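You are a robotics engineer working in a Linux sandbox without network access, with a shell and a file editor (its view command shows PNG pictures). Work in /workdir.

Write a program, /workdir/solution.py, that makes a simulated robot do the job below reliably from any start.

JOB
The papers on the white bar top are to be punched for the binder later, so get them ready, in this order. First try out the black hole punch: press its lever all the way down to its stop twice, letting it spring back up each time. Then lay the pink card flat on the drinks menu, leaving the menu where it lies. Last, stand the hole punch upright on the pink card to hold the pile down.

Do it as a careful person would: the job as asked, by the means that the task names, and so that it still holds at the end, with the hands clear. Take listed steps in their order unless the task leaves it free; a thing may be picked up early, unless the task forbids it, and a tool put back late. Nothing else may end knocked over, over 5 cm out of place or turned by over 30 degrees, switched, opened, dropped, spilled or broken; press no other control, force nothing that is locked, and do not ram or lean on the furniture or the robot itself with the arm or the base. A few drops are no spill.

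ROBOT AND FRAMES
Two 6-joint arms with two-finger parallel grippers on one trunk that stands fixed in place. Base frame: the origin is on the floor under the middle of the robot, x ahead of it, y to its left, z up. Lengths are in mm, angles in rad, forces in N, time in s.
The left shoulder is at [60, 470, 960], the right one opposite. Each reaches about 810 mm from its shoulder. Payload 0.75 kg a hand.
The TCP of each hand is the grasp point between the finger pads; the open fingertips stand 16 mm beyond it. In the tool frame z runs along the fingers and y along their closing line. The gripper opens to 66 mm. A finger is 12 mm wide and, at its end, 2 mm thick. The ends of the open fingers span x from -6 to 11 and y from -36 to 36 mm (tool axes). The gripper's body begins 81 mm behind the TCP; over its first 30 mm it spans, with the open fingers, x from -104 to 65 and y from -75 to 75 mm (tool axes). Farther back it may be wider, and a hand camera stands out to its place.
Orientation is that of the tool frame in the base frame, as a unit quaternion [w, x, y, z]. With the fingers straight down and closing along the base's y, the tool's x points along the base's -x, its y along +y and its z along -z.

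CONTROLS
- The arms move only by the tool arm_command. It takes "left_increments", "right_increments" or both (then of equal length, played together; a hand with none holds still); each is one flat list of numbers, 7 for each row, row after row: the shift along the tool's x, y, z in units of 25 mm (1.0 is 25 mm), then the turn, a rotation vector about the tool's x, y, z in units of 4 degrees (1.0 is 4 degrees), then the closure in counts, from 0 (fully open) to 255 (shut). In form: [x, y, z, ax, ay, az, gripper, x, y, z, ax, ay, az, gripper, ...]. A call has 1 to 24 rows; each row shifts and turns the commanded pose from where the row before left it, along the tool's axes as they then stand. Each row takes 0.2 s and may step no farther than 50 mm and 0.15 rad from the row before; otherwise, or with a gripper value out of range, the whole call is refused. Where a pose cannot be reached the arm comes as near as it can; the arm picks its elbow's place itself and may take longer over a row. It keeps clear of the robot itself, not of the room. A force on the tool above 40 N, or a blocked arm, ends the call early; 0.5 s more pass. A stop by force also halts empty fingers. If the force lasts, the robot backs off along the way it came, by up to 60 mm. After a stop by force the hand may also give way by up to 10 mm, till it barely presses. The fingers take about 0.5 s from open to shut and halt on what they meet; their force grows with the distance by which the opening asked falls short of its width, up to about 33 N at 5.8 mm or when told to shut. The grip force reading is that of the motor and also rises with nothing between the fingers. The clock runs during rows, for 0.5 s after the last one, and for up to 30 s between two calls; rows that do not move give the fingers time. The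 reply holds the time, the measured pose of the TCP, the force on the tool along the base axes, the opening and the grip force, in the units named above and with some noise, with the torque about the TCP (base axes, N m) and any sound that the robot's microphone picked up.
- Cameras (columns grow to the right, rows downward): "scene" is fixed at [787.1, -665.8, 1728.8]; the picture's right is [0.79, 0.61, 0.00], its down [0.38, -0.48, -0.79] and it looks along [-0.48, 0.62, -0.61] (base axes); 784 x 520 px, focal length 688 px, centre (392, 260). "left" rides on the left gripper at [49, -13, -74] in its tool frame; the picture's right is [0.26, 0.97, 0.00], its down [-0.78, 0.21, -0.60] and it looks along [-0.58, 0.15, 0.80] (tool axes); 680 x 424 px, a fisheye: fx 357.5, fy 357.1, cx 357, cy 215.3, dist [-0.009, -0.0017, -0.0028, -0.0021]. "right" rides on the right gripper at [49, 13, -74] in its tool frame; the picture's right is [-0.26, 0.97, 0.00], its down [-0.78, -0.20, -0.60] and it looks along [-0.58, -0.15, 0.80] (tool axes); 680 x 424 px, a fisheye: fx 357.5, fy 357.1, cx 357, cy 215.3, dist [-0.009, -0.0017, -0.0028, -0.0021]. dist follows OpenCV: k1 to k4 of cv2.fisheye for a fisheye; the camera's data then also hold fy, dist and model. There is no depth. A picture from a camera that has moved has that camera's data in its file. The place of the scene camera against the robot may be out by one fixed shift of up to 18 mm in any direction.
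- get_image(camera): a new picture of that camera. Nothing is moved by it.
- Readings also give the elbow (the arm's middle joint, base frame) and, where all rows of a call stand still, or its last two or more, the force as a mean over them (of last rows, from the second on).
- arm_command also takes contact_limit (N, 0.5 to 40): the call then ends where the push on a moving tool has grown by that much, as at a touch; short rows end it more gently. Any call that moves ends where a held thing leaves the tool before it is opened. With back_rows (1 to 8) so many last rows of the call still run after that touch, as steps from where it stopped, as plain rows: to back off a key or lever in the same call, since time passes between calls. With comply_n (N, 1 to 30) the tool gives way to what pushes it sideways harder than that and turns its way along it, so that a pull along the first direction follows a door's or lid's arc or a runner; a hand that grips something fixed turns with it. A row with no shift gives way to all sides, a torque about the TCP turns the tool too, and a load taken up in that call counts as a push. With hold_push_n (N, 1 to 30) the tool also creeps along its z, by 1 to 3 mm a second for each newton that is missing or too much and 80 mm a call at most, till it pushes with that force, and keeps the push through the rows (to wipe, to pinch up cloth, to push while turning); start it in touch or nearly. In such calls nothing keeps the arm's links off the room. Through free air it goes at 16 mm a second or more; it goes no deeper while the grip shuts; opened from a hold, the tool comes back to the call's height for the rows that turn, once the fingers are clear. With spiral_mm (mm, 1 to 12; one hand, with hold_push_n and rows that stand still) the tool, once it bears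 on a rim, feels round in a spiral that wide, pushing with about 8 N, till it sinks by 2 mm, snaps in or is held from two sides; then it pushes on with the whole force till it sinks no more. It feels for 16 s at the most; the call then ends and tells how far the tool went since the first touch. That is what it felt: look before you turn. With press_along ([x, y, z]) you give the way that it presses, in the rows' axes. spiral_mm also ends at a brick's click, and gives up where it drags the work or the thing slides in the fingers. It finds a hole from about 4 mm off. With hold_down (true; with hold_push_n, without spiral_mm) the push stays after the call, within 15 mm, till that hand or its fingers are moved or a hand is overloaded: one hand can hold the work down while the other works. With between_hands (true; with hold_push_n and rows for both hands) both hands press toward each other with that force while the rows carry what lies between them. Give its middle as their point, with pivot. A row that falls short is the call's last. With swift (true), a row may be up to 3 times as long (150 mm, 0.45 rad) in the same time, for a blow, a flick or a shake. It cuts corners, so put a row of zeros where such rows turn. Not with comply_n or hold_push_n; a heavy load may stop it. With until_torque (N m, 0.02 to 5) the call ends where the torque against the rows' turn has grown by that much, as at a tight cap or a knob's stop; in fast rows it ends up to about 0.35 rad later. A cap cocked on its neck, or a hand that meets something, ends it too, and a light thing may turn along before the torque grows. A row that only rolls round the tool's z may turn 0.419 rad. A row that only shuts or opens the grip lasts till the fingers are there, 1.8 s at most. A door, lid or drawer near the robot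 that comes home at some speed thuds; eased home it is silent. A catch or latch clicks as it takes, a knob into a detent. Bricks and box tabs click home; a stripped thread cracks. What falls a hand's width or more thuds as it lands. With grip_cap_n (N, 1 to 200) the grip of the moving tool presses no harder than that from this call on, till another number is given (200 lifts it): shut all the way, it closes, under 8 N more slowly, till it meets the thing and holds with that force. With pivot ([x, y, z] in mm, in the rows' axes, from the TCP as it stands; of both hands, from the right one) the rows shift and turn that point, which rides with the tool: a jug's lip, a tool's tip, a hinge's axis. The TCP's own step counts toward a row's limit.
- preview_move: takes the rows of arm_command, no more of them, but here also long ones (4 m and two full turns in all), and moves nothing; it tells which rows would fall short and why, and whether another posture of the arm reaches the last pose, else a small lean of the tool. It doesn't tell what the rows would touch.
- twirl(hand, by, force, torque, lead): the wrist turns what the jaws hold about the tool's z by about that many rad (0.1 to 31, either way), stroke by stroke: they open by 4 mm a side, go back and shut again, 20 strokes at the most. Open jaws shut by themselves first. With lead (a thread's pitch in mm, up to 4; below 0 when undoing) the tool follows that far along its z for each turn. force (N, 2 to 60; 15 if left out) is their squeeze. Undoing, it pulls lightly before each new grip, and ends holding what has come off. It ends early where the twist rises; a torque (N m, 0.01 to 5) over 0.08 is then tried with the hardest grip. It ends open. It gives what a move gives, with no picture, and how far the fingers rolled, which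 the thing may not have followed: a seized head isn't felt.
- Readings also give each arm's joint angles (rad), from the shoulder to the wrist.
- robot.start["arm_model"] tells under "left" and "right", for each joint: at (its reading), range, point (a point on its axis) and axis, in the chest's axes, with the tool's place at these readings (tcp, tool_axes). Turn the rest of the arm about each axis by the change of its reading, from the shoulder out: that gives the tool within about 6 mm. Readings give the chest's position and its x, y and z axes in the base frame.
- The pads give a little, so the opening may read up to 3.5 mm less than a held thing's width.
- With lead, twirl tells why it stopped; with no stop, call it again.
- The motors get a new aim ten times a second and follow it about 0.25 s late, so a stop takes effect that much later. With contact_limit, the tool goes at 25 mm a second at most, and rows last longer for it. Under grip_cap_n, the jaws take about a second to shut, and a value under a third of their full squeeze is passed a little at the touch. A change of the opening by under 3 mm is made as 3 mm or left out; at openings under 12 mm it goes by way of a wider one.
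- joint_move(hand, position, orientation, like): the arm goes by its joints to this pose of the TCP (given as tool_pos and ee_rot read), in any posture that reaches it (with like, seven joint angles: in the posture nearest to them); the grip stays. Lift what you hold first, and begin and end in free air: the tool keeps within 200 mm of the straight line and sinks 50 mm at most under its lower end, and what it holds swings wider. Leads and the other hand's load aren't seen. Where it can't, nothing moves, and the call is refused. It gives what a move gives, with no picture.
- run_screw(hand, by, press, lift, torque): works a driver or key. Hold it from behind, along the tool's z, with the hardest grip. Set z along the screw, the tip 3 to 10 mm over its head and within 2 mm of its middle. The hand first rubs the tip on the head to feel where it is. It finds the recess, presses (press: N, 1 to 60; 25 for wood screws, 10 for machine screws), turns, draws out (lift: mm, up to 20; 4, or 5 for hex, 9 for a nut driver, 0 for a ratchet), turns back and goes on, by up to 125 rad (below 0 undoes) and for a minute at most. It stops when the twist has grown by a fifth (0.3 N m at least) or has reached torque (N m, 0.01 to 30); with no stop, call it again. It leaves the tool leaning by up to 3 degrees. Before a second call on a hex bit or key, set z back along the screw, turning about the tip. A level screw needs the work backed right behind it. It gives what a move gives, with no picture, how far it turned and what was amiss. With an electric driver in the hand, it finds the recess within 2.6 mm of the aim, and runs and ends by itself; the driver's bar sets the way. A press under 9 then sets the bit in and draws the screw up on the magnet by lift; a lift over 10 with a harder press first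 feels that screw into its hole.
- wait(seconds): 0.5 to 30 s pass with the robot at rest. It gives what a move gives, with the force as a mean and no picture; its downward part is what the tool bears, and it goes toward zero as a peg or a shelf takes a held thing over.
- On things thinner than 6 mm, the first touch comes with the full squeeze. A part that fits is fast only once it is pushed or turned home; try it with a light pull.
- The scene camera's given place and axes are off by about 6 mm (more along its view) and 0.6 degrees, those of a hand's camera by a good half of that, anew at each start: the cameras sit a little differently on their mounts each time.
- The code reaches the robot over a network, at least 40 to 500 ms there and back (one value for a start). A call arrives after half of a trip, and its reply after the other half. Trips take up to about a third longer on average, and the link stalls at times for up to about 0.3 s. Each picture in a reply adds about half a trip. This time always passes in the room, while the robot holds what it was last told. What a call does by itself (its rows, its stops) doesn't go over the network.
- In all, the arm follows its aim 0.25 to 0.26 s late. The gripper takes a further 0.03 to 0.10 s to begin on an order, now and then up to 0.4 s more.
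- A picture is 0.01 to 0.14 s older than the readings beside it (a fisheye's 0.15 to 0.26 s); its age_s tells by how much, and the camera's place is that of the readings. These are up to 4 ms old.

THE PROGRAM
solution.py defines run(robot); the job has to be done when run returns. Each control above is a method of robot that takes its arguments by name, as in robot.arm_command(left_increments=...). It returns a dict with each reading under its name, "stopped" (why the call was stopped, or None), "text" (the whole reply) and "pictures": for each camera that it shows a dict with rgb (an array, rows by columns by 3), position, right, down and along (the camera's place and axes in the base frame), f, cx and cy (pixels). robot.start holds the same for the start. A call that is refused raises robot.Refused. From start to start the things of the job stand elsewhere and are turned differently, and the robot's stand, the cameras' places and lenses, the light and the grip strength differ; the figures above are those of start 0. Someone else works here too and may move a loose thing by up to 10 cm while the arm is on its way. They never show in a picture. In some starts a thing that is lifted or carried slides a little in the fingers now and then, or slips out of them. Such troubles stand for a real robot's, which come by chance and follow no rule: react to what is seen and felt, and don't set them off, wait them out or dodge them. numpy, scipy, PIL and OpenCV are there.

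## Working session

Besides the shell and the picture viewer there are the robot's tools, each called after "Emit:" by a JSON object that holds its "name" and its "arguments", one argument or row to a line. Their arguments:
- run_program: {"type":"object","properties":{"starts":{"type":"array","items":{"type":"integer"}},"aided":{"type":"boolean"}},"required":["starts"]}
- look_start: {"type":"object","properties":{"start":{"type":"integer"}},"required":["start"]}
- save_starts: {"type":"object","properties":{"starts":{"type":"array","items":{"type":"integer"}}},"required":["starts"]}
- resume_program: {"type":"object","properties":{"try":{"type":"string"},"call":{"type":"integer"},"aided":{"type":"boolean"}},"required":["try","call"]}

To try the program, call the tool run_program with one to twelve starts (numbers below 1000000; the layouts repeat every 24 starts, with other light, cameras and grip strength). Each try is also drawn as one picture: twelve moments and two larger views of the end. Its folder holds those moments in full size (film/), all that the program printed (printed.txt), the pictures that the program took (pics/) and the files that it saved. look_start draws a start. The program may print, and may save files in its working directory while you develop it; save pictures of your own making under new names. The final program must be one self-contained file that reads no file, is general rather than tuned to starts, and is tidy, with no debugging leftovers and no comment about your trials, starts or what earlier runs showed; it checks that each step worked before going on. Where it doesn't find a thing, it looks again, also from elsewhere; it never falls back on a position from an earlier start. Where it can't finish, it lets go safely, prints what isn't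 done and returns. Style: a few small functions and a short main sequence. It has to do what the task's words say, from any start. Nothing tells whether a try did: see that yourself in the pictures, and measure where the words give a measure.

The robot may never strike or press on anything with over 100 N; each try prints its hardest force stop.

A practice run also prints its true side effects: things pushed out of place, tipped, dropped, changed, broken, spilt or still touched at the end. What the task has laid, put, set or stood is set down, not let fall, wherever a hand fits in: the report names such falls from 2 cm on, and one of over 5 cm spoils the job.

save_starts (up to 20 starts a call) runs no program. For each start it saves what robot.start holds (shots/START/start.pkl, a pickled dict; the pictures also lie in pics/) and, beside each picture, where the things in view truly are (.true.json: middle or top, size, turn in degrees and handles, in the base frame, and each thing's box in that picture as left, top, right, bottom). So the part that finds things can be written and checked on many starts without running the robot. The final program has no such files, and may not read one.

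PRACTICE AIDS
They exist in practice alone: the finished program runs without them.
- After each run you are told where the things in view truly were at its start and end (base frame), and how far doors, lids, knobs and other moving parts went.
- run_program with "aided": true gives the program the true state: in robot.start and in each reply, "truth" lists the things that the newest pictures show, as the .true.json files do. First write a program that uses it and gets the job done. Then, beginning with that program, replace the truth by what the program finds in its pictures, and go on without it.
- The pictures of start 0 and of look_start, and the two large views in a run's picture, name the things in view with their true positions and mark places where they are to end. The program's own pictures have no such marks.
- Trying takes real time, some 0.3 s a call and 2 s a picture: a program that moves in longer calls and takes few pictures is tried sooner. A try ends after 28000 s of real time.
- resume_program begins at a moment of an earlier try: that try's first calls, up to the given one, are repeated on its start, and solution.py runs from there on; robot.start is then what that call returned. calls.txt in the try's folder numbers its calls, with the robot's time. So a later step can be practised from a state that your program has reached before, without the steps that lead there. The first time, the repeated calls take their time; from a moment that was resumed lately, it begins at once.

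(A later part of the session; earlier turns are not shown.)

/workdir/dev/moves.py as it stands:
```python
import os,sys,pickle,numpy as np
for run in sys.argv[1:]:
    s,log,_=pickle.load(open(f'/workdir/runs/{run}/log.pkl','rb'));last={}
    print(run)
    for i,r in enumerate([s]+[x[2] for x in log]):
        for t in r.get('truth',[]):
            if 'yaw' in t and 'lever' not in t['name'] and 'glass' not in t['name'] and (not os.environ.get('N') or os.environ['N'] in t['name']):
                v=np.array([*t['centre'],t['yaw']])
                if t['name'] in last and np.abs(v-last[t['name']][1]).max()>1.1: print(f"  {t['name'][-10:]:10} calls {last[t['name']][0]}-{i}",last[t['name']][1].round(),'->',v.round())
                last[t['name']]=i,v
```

```bash
cd /workdir/dev; cat sol.py | sed -n 830,1240p
```

```text
                points = [start + [0, 0, 50] - 25 * attitude[:3, 2], start, *way]
                options += [(cost + extra, arm, [tip_at(point, attitude) for point in points])] * int(world.inland(start) > 10)
    return ((arm, poses) for arm, poses in ranked(options)
            if arm.passes(poses[:1], 25) and arm.passes(poses, 15, fingers=None)
            and arm.passes([raised(pose, -12) for pose in poses[1:]], 8, fingers=0, bar=False))


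def plan_slide(world, arms):
    """Drags that bring the card to the bar's edge. A long way ends a little short, to be safe."""
    card, inward = world["card"], placed(world["bar"])[:3, 0]
    depth = pinch_depth(world, card)
    short = 14 if world.inland(card[:2]) - depth > 40 else 0
    for aside in sorted(range(-240, 241, 20), key=abs):
        corner = card + [0, aside, 0]
        end = corner - inward * (world.inland(corner[:2]) - depth)
        for way in ([card, end], [card, corner, end]):
            places = np.vstack([np.linspace(a, b, 10) for a, b in zip(way, way[1:])])
            room = [min(gap(CARD, place, MENU, world["menu"]), gap(CARD, place, PUNCH[0], world["punch"])) for place in places]
            if min(room) < min(room[0] - 2, 15) or gap(CARD, end, MENU, world["menu"]) < (20 if short else 5):
                continue
            if next(plan_pinch(world, arms, end), None) is None:
                break
            stops = [place + inward * max(depth + short - world.inland(place[:2]), 0) for place in way[1:]]
            yield from drags(world, arms, [card, *stops])


def plan_centre(world, arms):
    """Drags that bring a card which lies partly on the menu to the menu's middle."""
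    return drags(world, arms, [world["card"], apply(placed(world["menu"]), [0, -12, 0])])


def plan_pinch(world, arms, place=None):
    """Poses for a card that juts out: before it, at it, and lifted. Only where it can then be laid on the menu."""
    edge = raised(world.frame("bar"), CARD_THICK / 2)
    card = world.frame("card") if place is None else raised(placed(place), world.level)
    middle, options = apply(inverse(edge), card[:3, 3]), []
    for azimuth, aside, roll in product(range(-50, 51, 10), range(-60, 61, 6), (-90, 90)):
        pose = edge @ tip_at([-6 - abs(azimuth) / 10, middle[1] + aside, 0], aimed(azimuth * DEG, 0, roll * DEG))
        pads = apply(inverse(card) @ pose, TIP + box((-4, 4), (0,), (0, -13)))
        askew = abs(apply(inverse(pose), card[:3, 3])[0] - TIP[0])
        if np.all(np.abs(pads[:, :2]) < CARD.max(0)[:2]) and askew < 25:
            poses = [pose @ shift(z=-60), pose, raised(pitched(pose, inverse(pose) @ card), CARD_LIFT)]
            options += [(askew / 5 + abs(azimuth) / 30 + excess(arm.distance(world["menu"]), 690, 8), arm, poses) for arm in arms]
    for arm, poses in ranked(options):
        if (arm.passes(poses[:1], 20) and arm.passes(poses[:2], 12, fingers=None) and arm.passes(poses[1:], 8, fingers=None)
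                and next(plan_lay(world, arm, poses[2], inverse(poses[1]) @ card), None)):
            yield arm, poses


def pitched(pose, hold):
    """A level tool turned nose down about the far end of the card that it holds, until the hand clears the bar."""
    far = apply(hold, CARD)[:, 2].max()
    angle = np.arctan2(75, far + 81) + np.arcsin(18 / np.hypot(75, far + 81))
    return pose @ shift(z=far) @ turn("x", angle * np.sign(pose[2, 1])) @ shift(z=-far)


def plan_lay(world, arm, start, hold):
    """Poses for a held card: above the menu, touching it, let down on the lower fingertip, drawn back, and clear."""
    menu, options = raised(world.frame("menu"), MENU_THICK), []
    card = apply(hold, CARD)
    inside = np.arange(-30, 15)[np.all(np.abs(apply(inverse(hold), box((TIP[0],), (0,), range(-30, 15)))[:, :2]) < CARD.max(0)[:2], 1)]
    near = inside.min(initial=5)
    for yaw, shunt in product(range(0, 360, 15), (-12, -35, 12)):
        target = menu @ placed([0, shunt, yaw * DEG])
        beyond = overhang(world, apply(target, CARD)).max()
        flat = target @ inverse(hold)
        azimuth, roll = np.arctan2(flat[1, 2], flat[0, 2]), np.sign(start[2, 1]) * np.pi / 2
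        touch = pitched(flat, hold)
        for dip in (55, 47, 40):
            attitude = aimed(azimuth, dip * DEG, roll)
            under = [np.r_[apply(flat, [TIP[0], 0, near + z])[:2], menu[2, 3] + height] for z, height in ((7, 7), (-22, 11))]
            low, back = (tip_at(point + attitude[:3, 1] * np.sign(roll) * LAY_OPENING / 2, attitude) for point in under)
            cost = (55 - dip) / 6 + max(beyond + 8, 0) / 3 + abs(shunt + 12) / 12
            options.append((cost, arm, [raised(touch, CARD_LIFT), touch, low, back, raised(back, 60)]))
    return ((arm, poses) for arm, poses in ranked(options)
            if arm.passes(poses, 9, fingers=None) and arm.passes([start, poses[0]], 12, fingers=0))


def lever_grips():
    """Poses in the punch's frame for pinching the lever by its faces, each with a cost."""
    for swing, roll, extra in product(range(-60, 61, 15), (-90, 90), (3, 6, 9)):
        pose = shift(*LEVER_GRIP) @ turn("x", -LEVER_SLOPE) @ aimed((90 + swing) * DEG, extra * DEG, roll * DEG)
        yield (swing / 25) ** 2 + extra / 3, shift(x=0.45 * swing) @ pose @ shift(x=-TIP[0])


def plan_lift(world, arms, bend=0):
    """Poses for the punch: before its lever, pinching it, and lifted.

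    Only where it can then be stood on the card, with the elbow bent by so much all the way.
    """
    frame = world.frame("punch")
    options = [(cost, arm, [frame @ grip @ shift(z=-65), frame @ grip, raised(frame @ grip, PUNCH_LIFT)])
               for cost, grip in lever_grips() for arm in arms]
    for arm, poses in ranked(options):
        if arm.solve(poses)[:, 2].min() > bend and arm.passes(poses, 9, fingers=None, punch=[]):
            stand = next(plan_stand(world, arm, poses[2], inverse(poses[1]) @ frame), None)
            if stand and arm.solve(stand[1])[:, 2].min() > bend:
                yield arm, poses


def plan_stand(world, arm, start, hold):
    """Poses for the held punch: above the card, standing on it, and drawn back."""
    card, options = raised(world.frame("card"), MENU_THICK + CARD_THICK), []
    for yaw, shunt in product(range(0, 360, 10), (0, -12, 12)):
        pose = card @ placed([shunt, 0, yaw * DEG]) @ inverse(hold)
        swing = np.linalg.norm(unnudge(inverse(start) @ pose)[3:]) / DEG
        cost = swing / 40 + abs(wrap(yaw, 90)) / 30 + abs(shunt) / 4
        options.append((cost, arm, [raised(pose, PUNCH_LIFT), pose, pose @ shift(z=-65)]))
    return ((arm, poses) for arm, poses in islice(ranked(options), 25)
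            if arm.passes([start, *poses], 9, fingers=None, punch=[]))


def pushed(place, contact, force, length):
    """The places that the punch goes through while a fingertip pushes it so far, at a point and in a direction of its own."""
    spin = (contact[0] * force[1] - contact[1] * force[0]) / FOOT_RADIUS ** 2
    speed = np.linalg.norm(force[:2] + spin * np.array([-contact[1], contact[0]]))
    places = [place]
    for _ in range(8):
        places.append(places[-1] + placed([0, 0, places[-1][2]])[:3, :3] @ [*force[:2], spin] * length / speed / 8)
    return places


def awkwardness(world, arms, place):
    """Roughly how many pushes it takes until a hand can bring the punch from a place to the card at ease."""
    def pushes(arm):
        wrists = place[:2] - 220 * np.column_stack([np.cos(azimuths), np.sin(azimuths)]) - arm.linkage.shoulder[:2]
        bends = np.abs(wrap(azimuths - np.arctan2(wrists[:, 1], wrists[:, 0]))) / DEG
        costs = excess(np.abs(turns), 35, 30) + excess(np.linalg.norm(wrists, axis=1), 500, 30) + excess(bends, 75, 15)
        return costs.min() + excess(arm.distance(place), 600, 100) + excess(arm.distance(world["card"]), 735, 4)

    turns = np.arange(-180, 180, 2)
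    azimuths = place[2] + (90 + turns) * DEG
    return min(pushes(arm) for arm in arms)


def plan_nudge(world, arms, least=-1):
    """Poses for a push at the punch's base that gains so much: above, beside it, along the push, back and above again."""
    place, options = world["punch"], []
    room = min(gap(PUNCH[0], place, MENU, world["menu"]) - 2, 15)
    inland = min(world.inland(place[:2]), 80)
    for face, end, slant, length in product(range(4), (-1, 0, 1), (0, 15 * DEG), (28, 45, 65, 90)):
        inward = turn("z", face * np.pi / 2)[:3, :3]
        half = np.abs(inward.T @ PUNCH[0].max(0))
        contact = inward @ [-half[0], end * (half[1] - 17), 8]
        places = pushed(place, contact, inward @ [np.cos(slant), end * np.sin(slant), 0], length)
        gain = awkwardness(world, arms, place) - awkwardness(world, arms, places[-1])
        if gain < least or any(gap(PUNCH[0], p, MENU, world["menu"]) < room or world.inland(p[:2]) < inland for p in places[1:]):
            continue
        points = [apply(raised(placed(p), world.level), contact - away * inward[:, 0])
                  for p, away in [(place, 18), *((p, 0) for p in places[::2]), (places[-1], 15)]]
        for arm in arms:
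            for cost, attitude in fingertip_attitudes(arm, points[1]):
                poses = [tip_at(point, attitude) for point in points]
                options.append((cost / 3 - 6 * gain, arm, [poses[0] @ shift(z=-90), *poses, poses[-1] @ shift(z=-90)]))
    return ((arm, poses) for arm, poses in ranked(options)
            if arm.passes(poses[:1], 15) and arm.passes(poses, 12, fingers=None, punch=[])
            and arm.passes(poses[:2], 6, fingers=0, bar=False) and arm.passes(poses[2:3], 2, fingers=0, punch=PUNCH[1:]))


# ------------------------------------------------------------------------------------------- steps

def alone(arms, arm):
    """Parks every arm but this one."""
    for other in arms:
        if other is not arm:
            other.park()
    return arm


def survey(world, arms):
    """Searches the bar, and has each hand look at the things from several sides, which calibrates it."""
    alone(arms, None)
    world.see("scene")
    for arm, own, way in zip(arms, ("punch", "card"), (1, -1)):
        for y in way * np.array([400, 200, 0]):
            if not set(LAYERS) <= world.found:
                arm.look([world["bar"][0] + 180, y], 0)
        for name, roll in (("menu", -130), (own, -50), (own, 40), ("menu", 120)):
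            if name in world.found:
                arm.look(world[name], way * roll * DEG)
        arm.park()
    missing = {*LAYERS, "edge"} - world.found
    if missing:
        raise Trouble("cannot find the " + " or the ".join(sorted(missing)))


def find(world, arms, name):
    """Looks for a thing from above, then from other sides, and then anywhere on the bar."""
    nearest = sorted(arms, key=lambda arm: arm.distance(world[name]))
    for arm, roll in product(nearest, (None, -70 * DEG, 70 * DEG)):
        if name in alone(arms, arm).look(world[name], roll) or name in world.see("scene"):
            return
    world.found.remove(name)
    world.unsure.add(name)
    world.expect(name, world[name])
    survey(world, arms)


def find_things(world, arms):
    if not {*LAYERS, "edge"} <= world.found:
        survey(world, arms)
    while world.unsure:
        find(world, arms, min(world.unsure))


def apart(place, other):
    """How far the corners of a thing lie from those of the same thing at another place."""
    return np.hypot(*(place - other)[:2]) + 70 * abs(wrap(place[2] - other[2]))


def approach(world, arms, name, planner, opening):
    """Brings a hand to the first pose of a plan for a thing, and plans anew if anything has been moved meanwhile."""
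    confirmed = False
    for _ in range(5):
        places = {thing: world[thing] for thing in LAYERS}
        arm, poses = first(planner(world, arms), f"get at the {name}")
        stage = raised(poses[0], 60)
        if not arm.passes(poses[:1], 40) and arm.passes([stage, poses[0]], 10):
            alone(arms, arm).travel(arm.linkage.solve(stage), opening)
            arm.line(poses[0])
        else:
            alone(arms, arm).travel(arm.linkage.solve(poses[0]), opening)
        arm.settle(2)
        if name not in world.see(arm.side) | world.see("scene") and not confirmed:
            find(world, arms, name)
            confirmed = True
        elif all(apart(world[thing], place) < 10 for thing, place in places.items()):
            return arm, [placed(world[name]) @ inverse(placed(places[name])) @ pose for pose in poses]
    raise Trouble(f"the {name} is not where it was seen")


def press_lever(world, arms):
    """Presses the lever with the shut fingertips until the force rises but it sinks no further, and lets it spring back."""
    arm, (above, over, down, _) = approach(world, arms, "punch", plan_press, 0)
    arm.line(over)
    arm.settle(2)
    world.touched("punch", world["punch"])
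    arm.line(down)
    heights, firm = [np.inf] * 2, False
    for depth in range(4, 81, 4):
        heights.append(arm.tip[2] - apply(down, TIP)[2])
        push = world.readings[arm.side + "_ft_force"][2]
        firm = push > 30 or push > 26 and heights[-3] - heights[-1] < 1.5
        if firm or heights[-1] < -12:
            break
        if not arm.attempt(raised(down, -depth)):
            firm = push > 20
            break
    arm.line(over, above)
    if not firm or abs(heights[-1]) > 9:
        raise Trouble("the lever was not felt at its stop")
    world.presses += 1
    if "punch" not in world.see(arm.side) | world.see("scene"):  # its outline fits only with the lever up
        find(world, arms, "punch")


def slide_card(world, arms, planner):
    """Drags the card over the bar with a fingertip."""
    arm, (_, *way) = approach(world, arms, "card", planner, 0)
    arm.line(raised(way[0], 8))
    arm.settle(2)
    world.touched("card", world["card"] + [*(way[-1] - way[0])[:2, 3], 0])
    for depth in (10, 15, 20):
        arm.line(raised(way[0], -depth))
        if arm.tip[2] > apply(arm.pose, TIP)[2] + 6:
            break
    arm.line(*[raised(pose, -depth) for pose in way[1:]], raised(way[-1], 40), step=8)


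def holds(arm, name):
    least, most = PINCHED[name]
    return least < arm.width < most


def take(world, arm, name, poses):
    """Pinches a thing by its faces and lifts it."""
    _, at, lifted = poses
    for pose in (at @ shift(z=-30), at):
        arm.line(pose)
        arm.settle(1.5)
    world.held[name] = arm.side, inverse(arm.pose) @ world.frame(name)
    arm.grip(0)
    if not holds(arm, name):
        raise Trouble(f"the fingers missed the {name}")
    arm.line(lifted, step=5)


def carry(world, arm, name, onto, planner):
    """Brings a held thing above another, and follows that one if it has been moved meanwhile. Returns the plan's poses."""
    for _ in range(5):
        place = world[onto]
        _, poses = first(planner(world, arm, arm.pose, world.held[name][1]), f"reach the {onto}")
        arrived = arm.attempt(raised(arm.pose, max(poses[0][2, 3] - arm.pose[2, 3], 0)), poses[0])
        if not holds(arm, name):
            raise Trouble(f"the {name} has slipped out")
        arm.settle(3)
        world.see("scene")
        if arrived and apart(world[onto], place) < 10:
            return poses
    raise Trouble(f"cannot get above the {onto}")


def lay_card(world, arms):
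    """Slides the card until it juts out over the bar's edge; once it does, takes it and lays it on the menu."""
    card = world["card"]
    if gap(CARD, card, MENU, world["menu"]) < -8:
        return slide_card(world, arms, plan_centre)
    if world.inland(card[:2]) > pinch_depth(world, card) + 6 or not next(plan_pinch(world, arms), None):
        return slide_card(world, arms, plan_slide)
    arm, poses = approach(world, arms, "card", plan_pinch, 36)
    take(world, arm, "card", poses)
    _, touch, low, back, clear = carry(world, arm, "card", "menu", plan_lay)
    arm.line(touch, step=5)
    world.released("card")
    arm.grip(24)
    arm.line(low, step=5, opening=LAY_OPENING)
    arm.line(back, clear, step=5)


def push_punch(world, arms, planner):
    """Pushes the punch at its base, to bring its lever round to a hand."""
    arm, (_, beside, *push) = approach(world, arms, "punch", planner, 0)
    arm.line(beside)
    arm.settle(2)
    world.touched("punch", world["punch"])
    arm.line(*push, step=6)


def lift_punch(world, arms, planner):
    """Takes the punch by its lever and stands it on the card."""
    arm, poses = approach(world, arms, "punch", planner, 44)
    take(world, arm, "punch", poses)
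    arm.settle(3)
    _, standing, back = carry(world, arm, "punch", "card", plan_stand)
    put_down(world, arm, "punch", standing)
    arm.line(back)


def stand_punch(world, arms):
    """Lifts the punch if a hand can do so at ease, or else pushes it if that helps, or else does what it can."""
    for step, planner in ((lift_punch, partial(plan_lift, bend=45 * DEG)), (push_punch, partial(plan_nudge, least=0.3)),
                          (lift_punch, plan_lift), (push_punch, plan_nudge)):
        if next(planner(world, arms), None):
            return step(world, arms, planner)
    raise Trouble("no way to get at the punch")


def put_down(world, arm, name, pose):
    """Lowers a held thing until it bears on what is under it, and opens the fingers clear of it."""
    arm.attempt(raised(pose, -6), step=4)
    world.released(name)
    arm.grip(44)
    arm.sag = np.zeros(6)
    arm.line(pose)
    arm.settle(2)


def let_go(world, arms):
    """After a trouble: sets down what a hand holds, parks the arms and has the things looked at again."""
    for arm in arms:
        for name, (side, hold) in list(world.held.items()):
            if side == arm.side and holds(arm, name):
                height = np.vstack([apply(arm.pose @ hold, part) for part in SHAPES[name]])[:, 2].min() - world.level
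                put_down(world, arm, name, raised(arm.pose, min(3 - height, 0)))
            elif side == arm.side:
                world.released(name)
                arm.grip(min(arm.width + 14, 66))
                arm.attempt(arm.pose @ shift(z=-60))
        if arm.clearance(arm.goal + world[arm.side]) < 25:
            arm.attempt(arm.pose @ shift(z=-60)) or arm.attempt(raised(arm.pose, 60))
    alone(arms, None)
    pile = list(SHAPES)
    world.unsure |= {name for i, name in enumerate(pile)
                     if all(gap(SHAPES[name][0], world[name], SHAPES[top][0], world[top]) > 0 for top in pile[:i])}
    world.see("scene")


def remaining(world):
    """The steps that have not yet been seen or felt to be done, in their order."""
    laid = not {"card", "menu"} & world.unsure and overhang(world, apply(world.frame("card"), CARD)).max() < 28
    offset = apply(inverse(world.frame("card")), world.frame("punch")[:3, 3])[:2]
    steps = [("find the things on the bar", find_things, not world.unsure and "edge" in world.found),
             ("press the punch's lever twice", press_lever, world.presses >= 2),
             ("lay the card on the menu", lay_card, laid),
             ("stand the punch on the card", stand_punch, laid and not world.unsure and np.all(np.abs(offset) < (26, 18)))]
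    return [(words, step) for words, step, done in steps if not done]


def succeeds(words, step, world, arms):
    try:
        step(world, arms)
    except Trouble as trouble:
        print(f"Trying to {words}: {trouble}.")
        return False
    return True


def run(robot):
    world = World(robot)
    arms = [Arm(world, side) for side in SIDES]
    troubles = 0
    for _ in range(60):
        if not remaining(world) or troubles >= 7:
            break
        if not succeeds(*remaining(world)[0], world, arms):
            troubles += 1
            succeeds("let go", let_go, world, arms)
    succeeds("park the arms", lambda *_: alone(arms, None), world, arms)
    print("Not done: " + "; ".join(words for words, _ in remaining(world)) + "." if remaining(world) else "All done.")
```

```bash
cd /workdir/dev; cat tr.sh; cat devhooks.py | head -80; cat e6.py; grep -n "==" ../runs/015_start47/trace.txt | head -80; cat ../runs/015_start47/printed.txt | head
```

```text
#!/bin/bash
# usage: tr.sh run fromcall tocall
awk -v a=$2 -v b=$3 '{ if (match($0,/^\[[0-9]+\]/)) n=substr($0,2,RLENGTH-2)+0; if (n>=a && n<=b) print }' /workdir/runs/$1/trace.txt | sed -E 's/ +/ /g; s/\[ /[/g; s/bar \[[^]]*\] //; s/ err//g' | cut -c1-${4:-170}

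# ---- development hooks
import pickle,time as _time,traceback,sys as _sys
np.set_printoptions(suppress=True,linewidth=220,precision=1)
NAMES={'punch':'hole punch','card':'booking card','menu':'laminated drinks menu'}
class Spy:
    def __init__(s,r): s.r=r;s.start=r.start;s.Refused=r.Refused;s.log=[];s.truth={t['name']:t for t in r.start.get('truth',[])};s.n=0;s.t=r.start['time_s'];s.states=[]
    def __getattr__(s,n):
        def f(**k):
            out=getattr(s.r,n)(**k);s.n+=1;s.log.append((n,k,out));s.t=out.get('time_s',s.t)
            s.truth.update({t['name']:t for t in out.get('truth',[])})
            if out.get('stopped'): print('   !! stopped',s.n,out['stopped'],'|',out['text'][:200].replace('\n',' '))
            for key in out:
                if 'sound' in key and out[key]: print('   ~~ sound',s.n,out[key])
            return out
        return f
def report(w,tag):
    T=w.robot.truth;o=[]
    for n in NAMES:
        if NAMES[n] in T and n in w.found:
            t=T[NAMES[n]];e=w[n]-[*t['centre'][:2],t['yaw']*DEG];e[2]=wrap(e[2],np.pi if n=='card' else 2*np.pi)/DEG;o.append(f'{n} err {e}')
        elif n in w.found: o.append(f'{n} {w[n]/[1,1,DEG]}')
    print(f'[{w.robot.n}] t={w.robot.t:.0f}',tag,*o,'bar',w['bar'][[0,2]]/[1,DEG],'lev',round(w.level,1))
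def status(a,tag=''):
    w=a.world;r=w.readings;h=a.side
    print(f'[{w.robot.n}] t={r["time_s"]:.0f}',tag,h[0],'tip',a.tip-[0,0,w.level],'miss',a.tip-apply(a.pose,TIP),'dq',(w.reading(h)-a.goal)/DEG,'F',r[h+'_ft_force'],'w',r[h+'_width'],r[h+'_grasp_force'])
_see=World.see
def _see2(w,camera,*a,**k):
    w.robot.states.append((w.robot.n,camera,w.mean.copy(),w.cov.copy(),set(w.found),set(w.unsure),dict(w.held)))
    r=_see(w,camera,*a,**k);report(w,f'see {camera[0]} {"".join(x[0] for x in sorted(r))}');return r
World.see=_see2
def _traced(name):
    f=getattr(Arm,name)
    def g(a,*p,**k):
        try: return f(a,*p,**k)
        finally: status(a,'  '+name)
    setattr(Arm,name,g)
for _n in ('line','grip','travel'): _traced(_n)
import builtins as _b
_LOG=[]
def print(*a,**k):
    line=' '.join(str(x) for x in a);_LOG.append(line)
    if line.startswith(('Trying','Not done','All done','   !!','   ~~','Traceback')): _b.print(line[:230])
def wrap_run(body):
    def run(robot):
        spy=Spy(robot)
        try: body(spy)
        except Exception: _b.print(traceback.format_exc())
        finally:
            pickle.dump((robot.start,spy.log,spy.states),open('log.pkl','wb'));open('trace.txt','w').write('\n'.join(_LOG)+'\n')
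    return run
def _step(name):
    f=globals()[name]
    def g(w,*a,**k):
        print(f'== {name} t={w.robot.t:.0f} call {w.robot.n}')
        return f(w,*a,**k)
    globals()[name]=g
for _n in ('press_lever','slide_card','take','carry','push_punch','let_go','survey'): _step(_n)
run=wrap_run(run)
1:== survey t=2 call 2
21:== press_lever t=75 call 25
42:== press_lever t=108 call 46
63:== slide_card t=140 call 69
73:== slide_card t=174 call 82
82:== slide_card t=202 call 93
91:== slide_card t=227 call 103
100:== slide_card t=254 call 113
109:== slide_card t=280 call 123
118:== slide_card t=306 call 134
127:== slide_card t=333 call 145
136:== slide_card t=360 call 156
145:== slide_card t=387 call 167
154:== slide_card t=413 call 178
163:== slide_card t=440 call 189
172:== slide_card t=466 call 200
181:== slide_card t=493 call 211
190:== slide_card t=519 call 222
199:== slide_card t=547 call 233
208:== slide_card t=573 call 244
217:== slide_card t=599 call 255
226:== slide_card t=624 call 265
235:== slide_card t=650 call 276
244:== slide_card t=677 call 288
253:== slide_card t=706 call 301
262:== slide_card t=731 call 312
274:== take t=774 call 331
279:== carry t=784 call 335
288:== push_punch t=809 call 345
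297:== push_punch t=853 call 359
309:== take t=918 call 381
314:== carry t=933 call 389
All done.
```

```bash
cd /workdir/dev; grep -n "==" ../runs/015_start35/trace.txt | head -30; cat ../runs/015_start35/printed.txt | head; grep -n "==" ../runs/015_start42/trace.txt | head -30; ls ../runs/015_start35
```

```text
1:== survey t=2 call 2
21:== press_lever t=63 call 25
33:== let_go t=77 call 35
36:== press_lever t=80 call 37
53:== press_lever t=98 call 53
82:== slide_card t=141 call 82
91:== slide_card t=163 call 91
103:== take t=192 call 104
108:== carry t=201 call 109
122:== take t=242 call 127
127:== carry t=250 call 133
Trying to press the punch's lever twice: the lever was not felt at its stop.
All done.
1:== survey t=2 call 2
21:== press_lever t=61 call 25
32:== let_go t=73 call 34
35:== press_lever t=76 call 36
52:== press_lever t=97 call 56
69:== slide_card t=114 call 74
79:== slide_card t=136 call 83
96:== take t=180 call 104
101:== carry t=188 call 108
115:== take t=229 call 125
120:== carry t=238 call 131
calls.txt
film
film.png
log.pkl
pics
printed.txt
solution.py
trace.txt
```

```bash
cd /workdir/dev; ./tr.sh 015_start47 66 135 200; N=card python3 moves.py 015_start47 | head -40
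```

```text
[66] t=136 line l tip [597.3 32.5 54.7] miss [-0.2 -1.4 50.4] dq [-0. -2.7 -1.7 0.8 -1.2 -0.6] F [11.4, -8.6, 26.6] w 0.0 23.8
[67] t=140 line l tip [567.1 48.4 120.6] miss [-0.2 -2.2 -3. ] dq [0.2 0.5 -0.5 -0.2 0.4 0.2] F [24.3, -19.4, 9.5] w 0.0 22.7
[68] t=140 see l punch [-6.5 1. 0.8] card [-4.1 2.2 0.4] menu [-5.8 1.4 0.4] lev 1035.8
[69] t=140 see s cemp punch [-6.4 1. 1. ] card [-4.2 2.2 0.3] menu [-5.9 1.3 0.4] lev 1035.8
== slide_card t=140 call 69
[71] t=151 travel l tip [266.4 472.6 136.3] miss [1.4 0.4 -0.9] dq [-0.3 0. 0.2 0.2 -0.4 -0.3] F [1.7, -1.9, 2.5] w 65.9 0.1
[72] t=154 travel r tip [421.4 -436.6 73.7] miss [1.1 2.1 -0.5] dq [0.2 0.4 -0.3 0.3 0.1 -0.3] F [0.1, 1.0, 6.0] w 0.0 22.4
[74] t=156 see r c punch [-7.1 0.1 0.9] card [-5.5 1.5 0.3] menu [-6.8 0.7 0.3] lev 1036.0
[75] t=156 see s cemp punch [-7.4 0.3 0.8] card [-5.5 1.5 0.2] menu [-6.9 0.7 0.3] lev 1035.9
[76] t=160 line r tip [427.7 -443.2 10.2] miss [-1.8 -4.8 0.8] dq [-0.6 -0.4 0.2 -0.1 0.2 -0.2] F [-0.6, 1.1, 6.5] w 0.0 22.8
[78] t=163 line r tip [430.3 -436.9 1.7] miss [0.8 1.5 10.4] dq [0.2 -1. -0.6 0.1 0.1 -0.1] F [0.5, -0.6, 22.7] w 0.0 22.0
[79] t=167 line r tip [371.6 -437.4 42.2] miss [-1.3 1.2 0.8] dq [0.2 -0.5 0.4 0. -0.3 -0.2] F [-7.1, 1.7, -7.5] w 0.0 22.7
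[81] t=174 travel r tip [342.8 -444.2 128.7] miss [-0.7 -1.9 1.3] dq [-0.4 0.1 -0.4 -0.1 0.5 -0.1] F [-4.9, 3.1, -6.2] w 65.9 0.1
[82] t=174 see r c punch [-7.7 -0. 0.7] card [-6.8 1.1 0.1] menu [-7.3 0.5 0.3] lev 1036.0
== slide_card t=174 call 82
[84] t=183 travel r tip [409.7 -440.6 71.6] miss [-1. -0.7 -2.6] dq [-0.2 0.1 0.3 0.2 0.1 -0.3] F [-3.0, -1.8, 2.2] w 0.0 23.4
[86] t=184 see r c punch [-7.6 0.1 0.7] card [-6.6 0.7 0.2] menu [-7.2 0.6 0.3] lev 1036.1
[87] t=184 see s cemp punch [-7.9 -0.1 0.8] card [-6.6 1.2 0.1] menu [-7.5 0.4 0.3] lev 1036.1
[88] t=189 line r tip [421.7 -438.2 11.2] miss [0.3 0.7 1.7] dq [0.2 0. -0.4 -0.1 0.3 0.1] F [1.2, 0.6, 6.4] w 0.0 22.9
[89] t=190 line r tip [423.2 -438.1 2.2] miss [1.8 0.8 10.7] dq [0.2 -0.7 -1. -0.1 0.3 -0.2] F [0.6, 1.1, 20.9] w 0.0 24.1
[90] t=194 line r tip [372.3 -438.1 44.1] miss [-0.1 0.9 2.6] dq [0.3 -0.3 -0.1 -0.2 -0.1 0. ] F [-6.0, 1.3, -8.3] w 0.0 23.6
[92] t=202 travel r tip [342.3 -444. 127.9] miss [-0.6 -1.3 0.5] dq [-0.2 -0. -0.1 -0.1 0.2 0.1] F [-7.7, 1.1, -10.2] w 65.9 0.1
[93] t=202 see r c punch [-8. -0.2 0.8] card [-6.8 1.3 0.1] menu [-7.7 0.4 0.3] lev 1036.1
== slide_card t=202 call 93
[95] t=210 travel r tip [406. -439.8 72.9] miss [-0.7 -0.1 -1.3] dq [0.1 0.1 0.1 -0.1 0.2 -0.1] F [-0.8, -1.3, 5.0] w 0.0 23.6
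[96] t=210 see r c punch [-8. -0.1 0.8] card [-6.6 0.7 0.2] menu [-7.6 0.4 0.3] lev 1036.2
[97] t=210 see s cemp punch [-8.1 -0.2 0.7] card [-6.5 1. 0.1] menu [-7.8 0.4 0.3] lev 1036.1
[98] t=215 line r tip [416.5 -439.7 9.1] miss [-0.9 -0.7 -0.4] dq [-0.2 0.1 -0.1 0.2 0.4 -0.7] F [1.9, 0.4, 5.7] w 0.0 23.6
[99] t=216 line r tip [418.3 -439.6 1.5] miss [0.9 -0.6 10. ] dq [-0.3 -0.8 -0.8 0.3 0.4 -0.9] F [0.6, 0.9, 22.9] w 0.0 23.7
[100] t=220 line r tip [371.2 -439.9 41.4] miss [-0.6 -0.8 -0. ] dq [-0. -0.2 0.2 -0.2 -0.1 -0. ] F [-5.9, -1.8, -8.7] w 0.0 23.5
[102] t=227 travel r tip [342. -444.3 128.6] miss [-0.4 -1.5 1.2] dq [-0.3 0.2 -0.4 -0. 0.5 -0.1] F [-5.3, 4.0, -6.9] w 65.9 0.0
[103] t=227 see r c punch [-8.2 -0.2 0.7] card [-7.1 1.1 0. ] menu [-7.9 0.3 0.2] lev 1036.2
== slide_card t=227 call 103
[105] t=236 travel r tip [401. -440.4 72.9] miss [-0.3 -0.6 -1.3] dq [-0.1 0.1 0. -0. 0.2 -0.3] F [-0.8, -1.4, 4.9] w 0.0 23.8
[106] t=236 see r c punch [-8.2 -0.2 0.7] card [-7. 0.8 0.1] menu [-7.8 0.4 0.2] lev 1036.2
[107] t=236 see s cemp punch [-8.3 -0.2 0.8] card [-6.9 1. 0.1] menu [-7.9 0.3 0.2] lev 1036.2
[108] t=241 line r tip [411.6 -438.8 9.4] miss [-0.5 0.2 -0.1] dq [0.1 0.3 -0.4 -0.1 0.7 -0.1] F [0.4, 0.9, 7.2] w 0.0 23.6
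[109] t=242 line r tip [412.1 -438.8 1.3] miss [0. 0.2 9.8] dq [0.1 -0.9 -0.8 -0.1 0.6 -0.4] F [0.7, -0.3, 23.7] w 0.0 23.5
[110] t=246 line r tip [369.5 -439.3 41.5] miss [-2. -0.2 -0. ] dq [-0.1 -0.3 0.2 0.2 0.3 -0.4] F [-6.5, 0.0, -8.4] w 0.0 23.6
[112] t=254 travel r tip [342.3 -444.3 128.3] miss [0.3 -1.5 0.9] dq [-0.3 0.3 -0.5 0.1 0.5 -0.2] F [-5.3, 2.9, -5.6] w 65.9 0.0
[113] t=254 see r c punch [-8.3 -0.3 0.8] card [-7.1 1. 0. ] menu [-8. 0.3 0.2] lev 1036.2
== slide_card t=254 call 113
[115] t=263 travel r tip [393.4 -440.3 72.4] miss [0. -0.4 -1.8] dq [-0.1 0.2 0. -0. 0.1 -0.4] F [-2.1, -1.3, 3.1] w 0.0 23.6
[116] t=263 see r cm punch [-8.2 -0.2 0.8] card [-7. 0.4 0.1] menu [-7.9 0.3 0.2] lev 1036.3
[117] t=263 see s cemp punch [-8.3 -0.3 0.8] card [-6.9 0.6 0. ] menu [-8. 0.2 0.2] lev 1036.3
[118] t=267 line r tip [403.3 -439.9 7.7] miss [-0.8 -0.6 -1.8] dq [0. 0.3 -0.1 -0.2 0.5 -0.2] F [-0.4, 0.5, 7.6] w 0.0 23.3
[119] t=269 line r tip [405.5 -439.7 1.2] miss [1.4 -0.4 9.7] dq [-0.1 -0.6 -1.1 0. 0.7 -0.6] F [1.1, 2.1, 23.9] w 0.0 23.7
[120] t=272 line r tip [370.7 -439.2 40.5] miss [-0.6 0.2 -1. ] dq [-0.1 -0.2 0.4 0.2 -0.3 -0.5] F [-5.5, 0.1, -8.4] w 0.0 23.6
[122] t=280 travel r tip [342.2 -444.2 126. ] miss [0.3 -1.1 -1.4] dq [-0.1 0.3 -0.1 -0.2 0.3 0.2] F [-5.5, 1.3, -7.4] w 65.9 0.0
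[123] t=280 see r c punch [-8.4 -0.4 0.8] card [-6.9 1.1 0. ] menu [-8. 0.2 0.2] lev 1036.3
== slide_card t=280 call 123
[125] t=288 travel r tip [388.9 -441.7 73. ] miss [0.3 -1.8 -1.2] dq [-0.4 0.2 -0. 0.1 0.1 -0.6] F [-0.3, -1.6, 5.7] w 0.0 23.5
[127] t=290 see r cm punch [-8.3 -0.3 0.8] card [-6.7 0.3 0. ] menu [-7.9 0.2 0.2] lev 1036.3
[128] t=290 see s cemp punch [-8.4 -0.4 0.8] card [-6.8 0.5 0. ] menu [-8. 0.1 0.2] lev 1036.3
[129] t=294 line r tip [399.1 -439.6 8.5] miss [-0.1 -0.1 -0.9] dq [0.1 0.1 0.1 -0.1 0. 0.2] F [0.8, -0.7, 5.9] w 0.0 24.1
[130] t=296 line r tip [401.4 -438.7 1.2] miss [2.2 0.8 9.7] dq [0.2 -0.7 -0.8 -0.2 0. 0. ] F [0.1, 1.3, 25.1] w 0.0 23.9
[131] t=299 line r tip [371.2 -438.2 42.1] miss [-0. 1.4 0.7] dq [0.3 -0.3 0.3 -0. -0.5 0.3] F [-8.1, -0.4, -8.3] w 0.0 23.0
[133] t=306 travel r tip [342.6 -444.8 127.4] miss [0.8 -1.6 0.1] dq [-0.2 0.5 -0.5 -0.1 0.5 -0. ] F [-6.9, 6.0, -11.7] w 65.9 0.0
[134] t=306 see r c punch [-8.4 -0.4 0.8] card [-7.4 0.6 0.1] menu [-8. 0.1 0.2] lev 1036.3
== slide_card t=306 call 134
015_start47
  oking card calls 78-79 [ 427. -440. 1036. -175.] -> [ 420. -440. 1036. -175.]
  oking card calls 89-90 [ 420. -440. 1036. -175.] -> [ 416. -440. 1036. -175.]
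  oking card calls 99-100 [ 416. -440. 1036. -175.] -> [ 411. -440. 1036. -175.]
  oking card calls 109-110 [ 411. -440. 1036. -175.] -> [ 403. -440. 1036. -175.]
  oking card calls 119-120 [ 403. -440. 1036. -175.] -> [ 398. -440. 1036. -175.]
  oking card calls 130-131 [ 398. -440. 1036. -175.] -> [ 394. -440. 1036. -175.]
  oking card calls 141-142 [ 394. -440. 1036. -175.] -> [ 388. -440. 1036. -175.]
  oking card calls 152-153 [ 388. -440. 1036. -175.] -> [ 384. -440. 1036. -175.]
  oking card calls 163-164 [ 385. -440. 1036. -175.] -> [ 381. -440. 1036. -175.]
  oking card calls 174-175 [ 381. -440. 1036. -175.] -> [ 377. -440. 1036. -175.]
  oking card calls 185-186 [ 377. -440. 1036. -175.] -> [ 375. -440. 1036. -175.]
  oking card calls 196-197 [ 375. -440. 1036. -175.] -> [ 372. -440. 1036. -175.]
  oking card calls 218-219 [ 371. -440. 1036. -175.] -> [ 369. -440. 1036. -175.]
  oking card calls 308-309 [ 364. -440. 1036. -175.] -> [ 362. -440. 1036. -175.]
  oking card calls 333-334 [ 362. -440. 1036. -175.] -> [ 362. -439. 1040. -175.]
  oking card calls 334-335 [ 362. -439. 1040. -175.] -> [ 368. -441. 1080. -173.]
  oking card calls 335-336 [ 368. -441. 1080. -173.] -> [ 398. -180. 1077. -136.]
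  oking card calls 336-337 [ 398. -180. 1077. -136.] -> [ 402. -135. 1078. -130.]
  oking card calls 337-338 [ 402. -135. 1078. -130.] -> [ 404. -135. 1078. -130.]
  oking card calls 339-340 [ 404. -135. 1079. -130.] -> [ 404. -137. 1067. -130.]
  oking card calls 340-341 [ 404. -137. 1067. -130.] -> [ 403. -137. 1060. -131.]
  oking card calls 341-342 [ 403. -137. 1060. -131.] -> [ 399. -138. 1043. -133.]
  oking card calls 342-343 [ 399. -138. 1043. -133.] -> [ 401. -134. 1037. -136.]
  oking card calls 393-394 [ 401. -134. 1037. -136.] -> [ 401. -140. 1039. -136.]
  oking card calls 394-395 [ 401. -140. 1039. -136.] -> [ 402. -141. 1037. -136.]
```

```bash
cd /workdir/dev; ./tr.sh 015_start35 24 56 200; echo; ./tr.sh 015_start42 24 58 200
```

```text
[25] t=63 travel r tip [266.7 -468.1 139. ] miss [-0.8 0.2 2.2] dq [0.2 -0.1 -0.4 -0.1 0.3 -0.2] F [10.2, 1.8, 11.5] w 66.0 0.1
== press_lever t=63 call 25
[26] t=67 travel l tip [385.4 195.9 137. ] miss [1.4 0.3 0.3] dq [-0.2 0.4 -0.5 0.2 0.4 -0.5] F [-11.1, 10.9, -11.9] w 0.0 25.9
[27] t=67 see l p punch [2.8 -3.2 0.3] card [-2.3 -1.6 0.3] menu [0.5 -2.3 -0.8] lev 1035.1
[28] t=67 see s cp punch [2.5 -2.8 0.3] card [-2.6 -1.3 0.3] menu [0.1 -2.6 -0.8] lev 1035.2
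[29] t=70 line l tip [394.4 185.9 77. ] miss [-0.3 1.5 -0.8] dq [-0.1 -0.1 0.3 -0.1 0. -0. ] F [1.9, -1.4, 8.1] w 0.0 25.4
[30] t=71 line l tip [394.6 178.1 52.3] miss [-1. 1.3 0.2] dq [-0.2 -0.2 0.2 0.3 0.1 -0.1] F [2.9, -1.2, 7.7] w 0.0 25.7
[31] t=72 line l tip [394.2 177.5 50.2] miss [-1.4 0.6 2.1] dq [0. -0.2 -0.2 0.1 0.5 0. ] F [4.9, -3.3, 6.6] w 0.0 25.9
[32] t=73 line l tip [394.2 177.4 47.1] miss [-1.4 0.6 3. ] dq [0. -0.1 -0.5 0.1 0.8 0. ] F [7.0, -4.7, 7.8] w 0.0 25.4
[33] t=74 line l tip [394.7 176.9 41.6] miss [-0.9 0.1 1.5] dq [0.1 -0.1 -0.2 -0.1 0.3 0.1] F [11.4, -8.0, 8.2] w 0.0 25.8
[34] t=74 line l tip [394.7 176.9 35.5] miss [-0.9 0.1 -0.6] dq [0.1 -0.1 0.2 -0.1 0. 0.1] F [12.8, -10.7, 7.3] w 0.0 24.7
[35] t=77 line l tip [383.2 193.3 136.1] miss [-0.3 -0.6 -0.4] dq [0. 0.1 -0.1 0.1 0.2 -0.1] F [-11.7, 9.3, -16.1] w 0.0 25.5
Trying to press the punch's lever twice: the lever was not felt at its stop.
== let_go t=77 call 35
[36] t=80 travel l tip [274.7 462.9 140. ] miss [-0.3 -1.1 1.8] dq [0.3 -0. -0.3 -0. 0.2 0.1] F [10.2, -2.6, 10.3] w 66.0 0.0
[37] t=80 see s cmp punch [0.9 -6.6 -1.3] card [-3.3 -0.9 0.3] menu [-0.8 -2.5 -0.8] lev 1035.4
== press_lever t=80 call 37
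[38] t=85 travel l tip [461.7 203.9 136.8] miss [0.8 1. 0.1] dq [-0.1 0.5 -0.8 -0.1 0.7 -0.1] F [-16.1, 11.4, -14.2] w 0.0 26.3
[39] t=85 see l punch [0.9 -6.6 -1.3] card [-3.3 -0.9 0.3] menu [-0.8 -2.5 -0.8] lev 1035.4
[40] t=85 see s cp punch [-0.1 -4.7 -0.6] card [-3.2 -0.7 0.3] menu [-0.9 -2.5 -0.8] lev 1035.4
[41] t=88 line l tip [472.8 196.2 79.1] miss [0.4 -0.3 1.2] dq [0. 0.3 -0.7 0. 0.5 -0.1] F [17.4, -10.5, 11.5] w 0.0 26.1
[42] t=89 line l tip [472. 191.9 66.1] miss [0.5 3. 13.7] dq [-0.3 -1. -0.9 -0.1 0.4 -0.1] F [14.9, -7.7, 15.9] w 0.0 25.9
[43] t=90 line l tip [472.2 190.6 64.4] miss [0.7 1.6 16.1] dq [-0.1 -1. -1.1 -0.1 0.3 0.1] F [14.8, -7.1, 17.6] w 0.0 25.7
[44] t=90 line l tip [471.9 190.7 62.4] miss [0.4 1.8 18.1] dq [-0.1 -1.3 -1. -0.1 0.1 0.2] F [15.7, -8.2, 18.2] w 0.0 25.3
[45] t=91 line l tip [471.6 189.7 61. ] miss [0.1 0.8 20.7] dq [-0. -1.5 -1.2 -0.1 0.1 0.2] F [16.3, -8.0, 19.4] w 0.0 25.6
[46] t=92 line l tip [471.7 189.5 58.4] miss [0.1 0.6 22.1] dq [0. -1.6 -1.2 -0.2 0.1 0.2] F [13.3, -8.0, 20.6] w 0.0 25.3
[47] t=93 line l tip [472.1 189.2 57.6] miss [0.5 0.3 25.3] dq [0. -1.9 -1.3 -0.2 -0.2 0.2] F [15.8, -9.0, 22.4] w 0.0 25.9
[48] t=94 line l tip [471.5 188.4 56. ] miss [-0. -0.5 27.7] dq [0.1 -2.1 -1.3 -0.2 -0.2 0.3] F [13.9, -8.6, 22.4] w 0.0 25.8
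[49] t=94 line l tip [471.4 188.5 56.1] miss [-0.2 -0.4 31.8] dq [0.1 -2.5 -1.4 -0.2 -0.3 0.2] F [15.1, -9.0, 24.6] w 0.0 25.5
[50] t=95 line l tip [471.5 188.3 56.4] miss [-0. -0.6 36.1] dq [0.1 -2.9 -1.5 -0.2 -0.4 0.1] F [12.8, -8.8, 26.9] w 0.0 25.9
[51] t=98 line l tip [460.3 204.1 135.9] miss [0.3 -0.5 -0.8] dq [-0. -0.1 0.3 0.1 -0.3 -0.4] F [-17.4, 10.9, -17.7] w 0.0 26.1
[52] t=98 see l punch [-0.1 -4.7 -0.6] card [-3.2 -0.7 0.3] menu [-0.9 -2.5 -0.8] lev 1035.4
[53] t=98 see s cp punch [-5.2 -7. 89.7] card [-3.3 -0.7 0.3] menu [-0.8 -2.7 -0.8] lev 1035.4
== press_lever t=98 call 53
[54] t=101 travel l tip [483.3 230.2 133. ] miss [0.1 -0.4 -0.6] dq [0.1 0.1 -0.1 -0.1 0.1 -0.1] F [17.5, -10.2, 13.8] w 0.0 25.6
[55] t=101 see l m punch [-4.2 -7.5 89.6] card [-3. -1.2 0.3] menu [-0.1 -3.2 -0.9] lev 1035.3
[56] t=101 see s cp punch [-2.4 -7.9 89.6] card [-3. -1. 0.3] menu [-0.1 -3.3 -0.9] lev 1035.3

[25] t=61 travel r tip [271.8 -472. 137.3] miss [-0.2 1.1 -0.5] dq [0.5 -0. 0.1 -0.2 0. 0.2] F [9.6, 0.7, 9.4] w 66.0 0.0
== press_lever t=61 call 25
[26] t=64 travel l tip [396.6 240.4 136.8] miss [-0.5 1.2 0. ] dq [-0.1 -0. -0. -0.1 0.3 -0.1] F [-9.7, 7.9, -10.0] w 0.0 18.0
[27] t=64 see l punch [-5.8 -2.7 -0.2] card [-1.7 0.4 0.3] menu [-3. 0.8 0.8] lev 1034.6
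[28] t=64 see s cmp punch [-5.7 -2.2 -0.2] card [-1.8 0.8 0.3] menu [-3.3 1.2 0.8] lev 1034.6
[29] t=67 line l tip [408.9 232.6 77. ] miss [-0.5 1.4 -0.9] dq [-0. -0. 0.1 -0.2 0.3 -0.1] F [1.0, -0.2, 7.1] w 0.0 19.7
[30] t=68 line l tip [404.5 226.5 51.1] miss [0.4 0.7 -1.3] dq [-0.1 0.2 -0.1 -0. 0.3 0. ] F [13.3, -8.0, 8.1] w 0.0 18.8
[31] t=69 line l tip [404.3 226.1 47.3] miss [0.2 0.3 -1. ] dq [0. 0.2 -0.1 -0.1 0.3 0.2] F [12.7, -8.8, 7.7] w 0.0 19.3
[32] t=69 line l tip [404. 225.2 43.1] miss [-0.1 -0.5 -1.2] dq [0.1 0.3 -0.1 -0.1 0.2 0.2] F [13.1, -8.1, 7.9] w 0.0 19.4
[33] t=70 line l tip [403.7 225.4 38.7] miss [-0.4 -0.4 -1.6] dq [0.1 0.3 -0.1 -0.1 0.3 0.2] F [12.9, -9.1, 7.2] w 0.0 19.0
[34] t=73 line l tip [397. 240. 135.8] miss [-0.2 0.3 -0.9] dq [-0.1 -0.1 0.3 0.2 -0.1 -0.2] F [-11.2, 5.9, -11.9] w 0.0 18.6
Trying to press the punch's lever twice: the lever was not felt at its stop.
== let_go t=73 call 34
[35] t=76 travel l tip [264.3 466.4 136.9] miss [0.3 -2.3 -0.3] dq [0.6 0.1 0. -0. 0. 0.2] F [10.2, -1.2, 9.3] w 66.0 0.0
[36] t=76 see s cmp punch [-6.3 -1.3 0. ] card [-2.4 0.6 0.3] menu [-4. 0.9 0.8] lev 1034.7
== press_lever t=76 call 36
[37] t=80 travel l tip [471.5 292.9 135.2] miss [0.3 1.8 -1.5] dq [-0.2 -0.1 0.3 0. -0.1 -0. ] F [-13.7, 7.4, -10.9] w 0.0 19.2
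[39] t=81 see l c punch [-6.3 -1.2 0. ] card [-2.4 0.7 0.3] menu [-4. 1. 0.8] lev 1034.6
[40] t=81 see s cmp punch [-6.2 -1.1 0.1] card [-2.4 0.9 0.3] menu [-4.1 1.1 0.9] lev 1034.6
[41] t=84 line l tip [484.7 283.7 80.4] miss [-0.2 -1.7 2.3] dq [0.3 0.1 -0.6 -0.2 0.4 0.1] F [1.1, -0.7, 6.7] w 0.0 18.4
[45] t=87 line l tip [480.3 281.7 64.8] miss [1. 1.5 12.3] dq [-0.1 -0.9 -0.7 -0.3 -0.1 -0.2] F [15.8, -5.4, 14.3] w 0.0 18.2
[46] t=88 line l tip [480.1 280.8 63.1] miss [0.7 0.6 14.6] dq [0. -1.2 -0.7 -0.3 -0.3 -0.1] F [16.7, -5.3, 15.6] w 0.0 18.8
[47] t=89 line l tip [479.7 280.7 61.2] miss [0.4 0.5 16.8] dq [0. -1.4 -0.8 -0.2 -0.3 -0.1] F [14.6, -5.9, 15.5] w 0.0 18.6
[48] t=90 line l tip [478.8 280.1 58.5] miss [-0.5 -0.1 18.1] dq [0.1 -1.6 -0.7 -0.2 -0.3 -0. ] F [13.3, -5.5, 17.3] w 0.0 19.2
[49] t=90 line l tip [478.9 280. 57.6] miss [-0.4 -0.2 21.1] dq [0.1 -1.8 -0.9 -0.2 -0.2 -0. ] F [10.5, -4.3, 17.5] w 0.0 18.6
[50] t=91 line l tip [478.2 279.3 55.7] miss [-1.1 -0.9 23.2] dq [0.2 -2.1 -0.9 -0.2 -0.3 -0. ] F [10.6, -5.2, 18.3] w 0.0 19.2
[51] t=92 line l tip [478.2 279.3 54.6] miss [-1.1 -0.9 26.2] dq [0.2 -2.4 -1. -0.2 -0.3 -0.1] F [10.0, -4.1, 20.0] w 0.0 18.1
[52] t=93 line l tip [478. 279.4 54.8] miss [-1.3 -0.8 30.4] dq [0.2 -2.8 -1.1 -0.2 -0.4 -0. ] F [9.1, -3.5, 22.0] w 0.0 18.8
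[53] t=94 line l tip [478.4 279.4 54.5] miss [-0.9 -0.8 34.1] dq [0.2 -3.1 -1.3 -0.3 -0.4 -0. ] F [7.6, -2.1, 27.7] w 0.0 18.6
[54] t=97 line l tip [471.3 292.1 138.8] miss [-0.1 0.8 1.9] dq [-0.1 -0.2 -0.1 0. -0.1 -0.1] F [-14.6, 6.3, -14.4] w 0.0 19.4
[55] t=97 see l c punch [-6.2 -1.1 0.1] card [-2.3 1. 0.3] menu [-3.9 1.1 0.8] lev 1034.5
[56] t=97 see s cmp punch [-5.9 -1. 0.1] card [-2.2 1. 0.3] menu [-4. 1.2 0.8] lev 1034.5
== press_lever t=97 call 56
[57] t=99 travel l tip [472.5 291.7 137.2] miss [0.9 0.3 0.5] dq [-0.1 0.1 -0.2 -0. -0. -0.1] F [-8.5, 3.3, -6.4] w 0.0 18.7
[58] t=99 see l c punch [-6. -0.9 0.1] card [-2.2 1.2 0.3] menu [-4. 1.3 0.8] lev 1034.4
```

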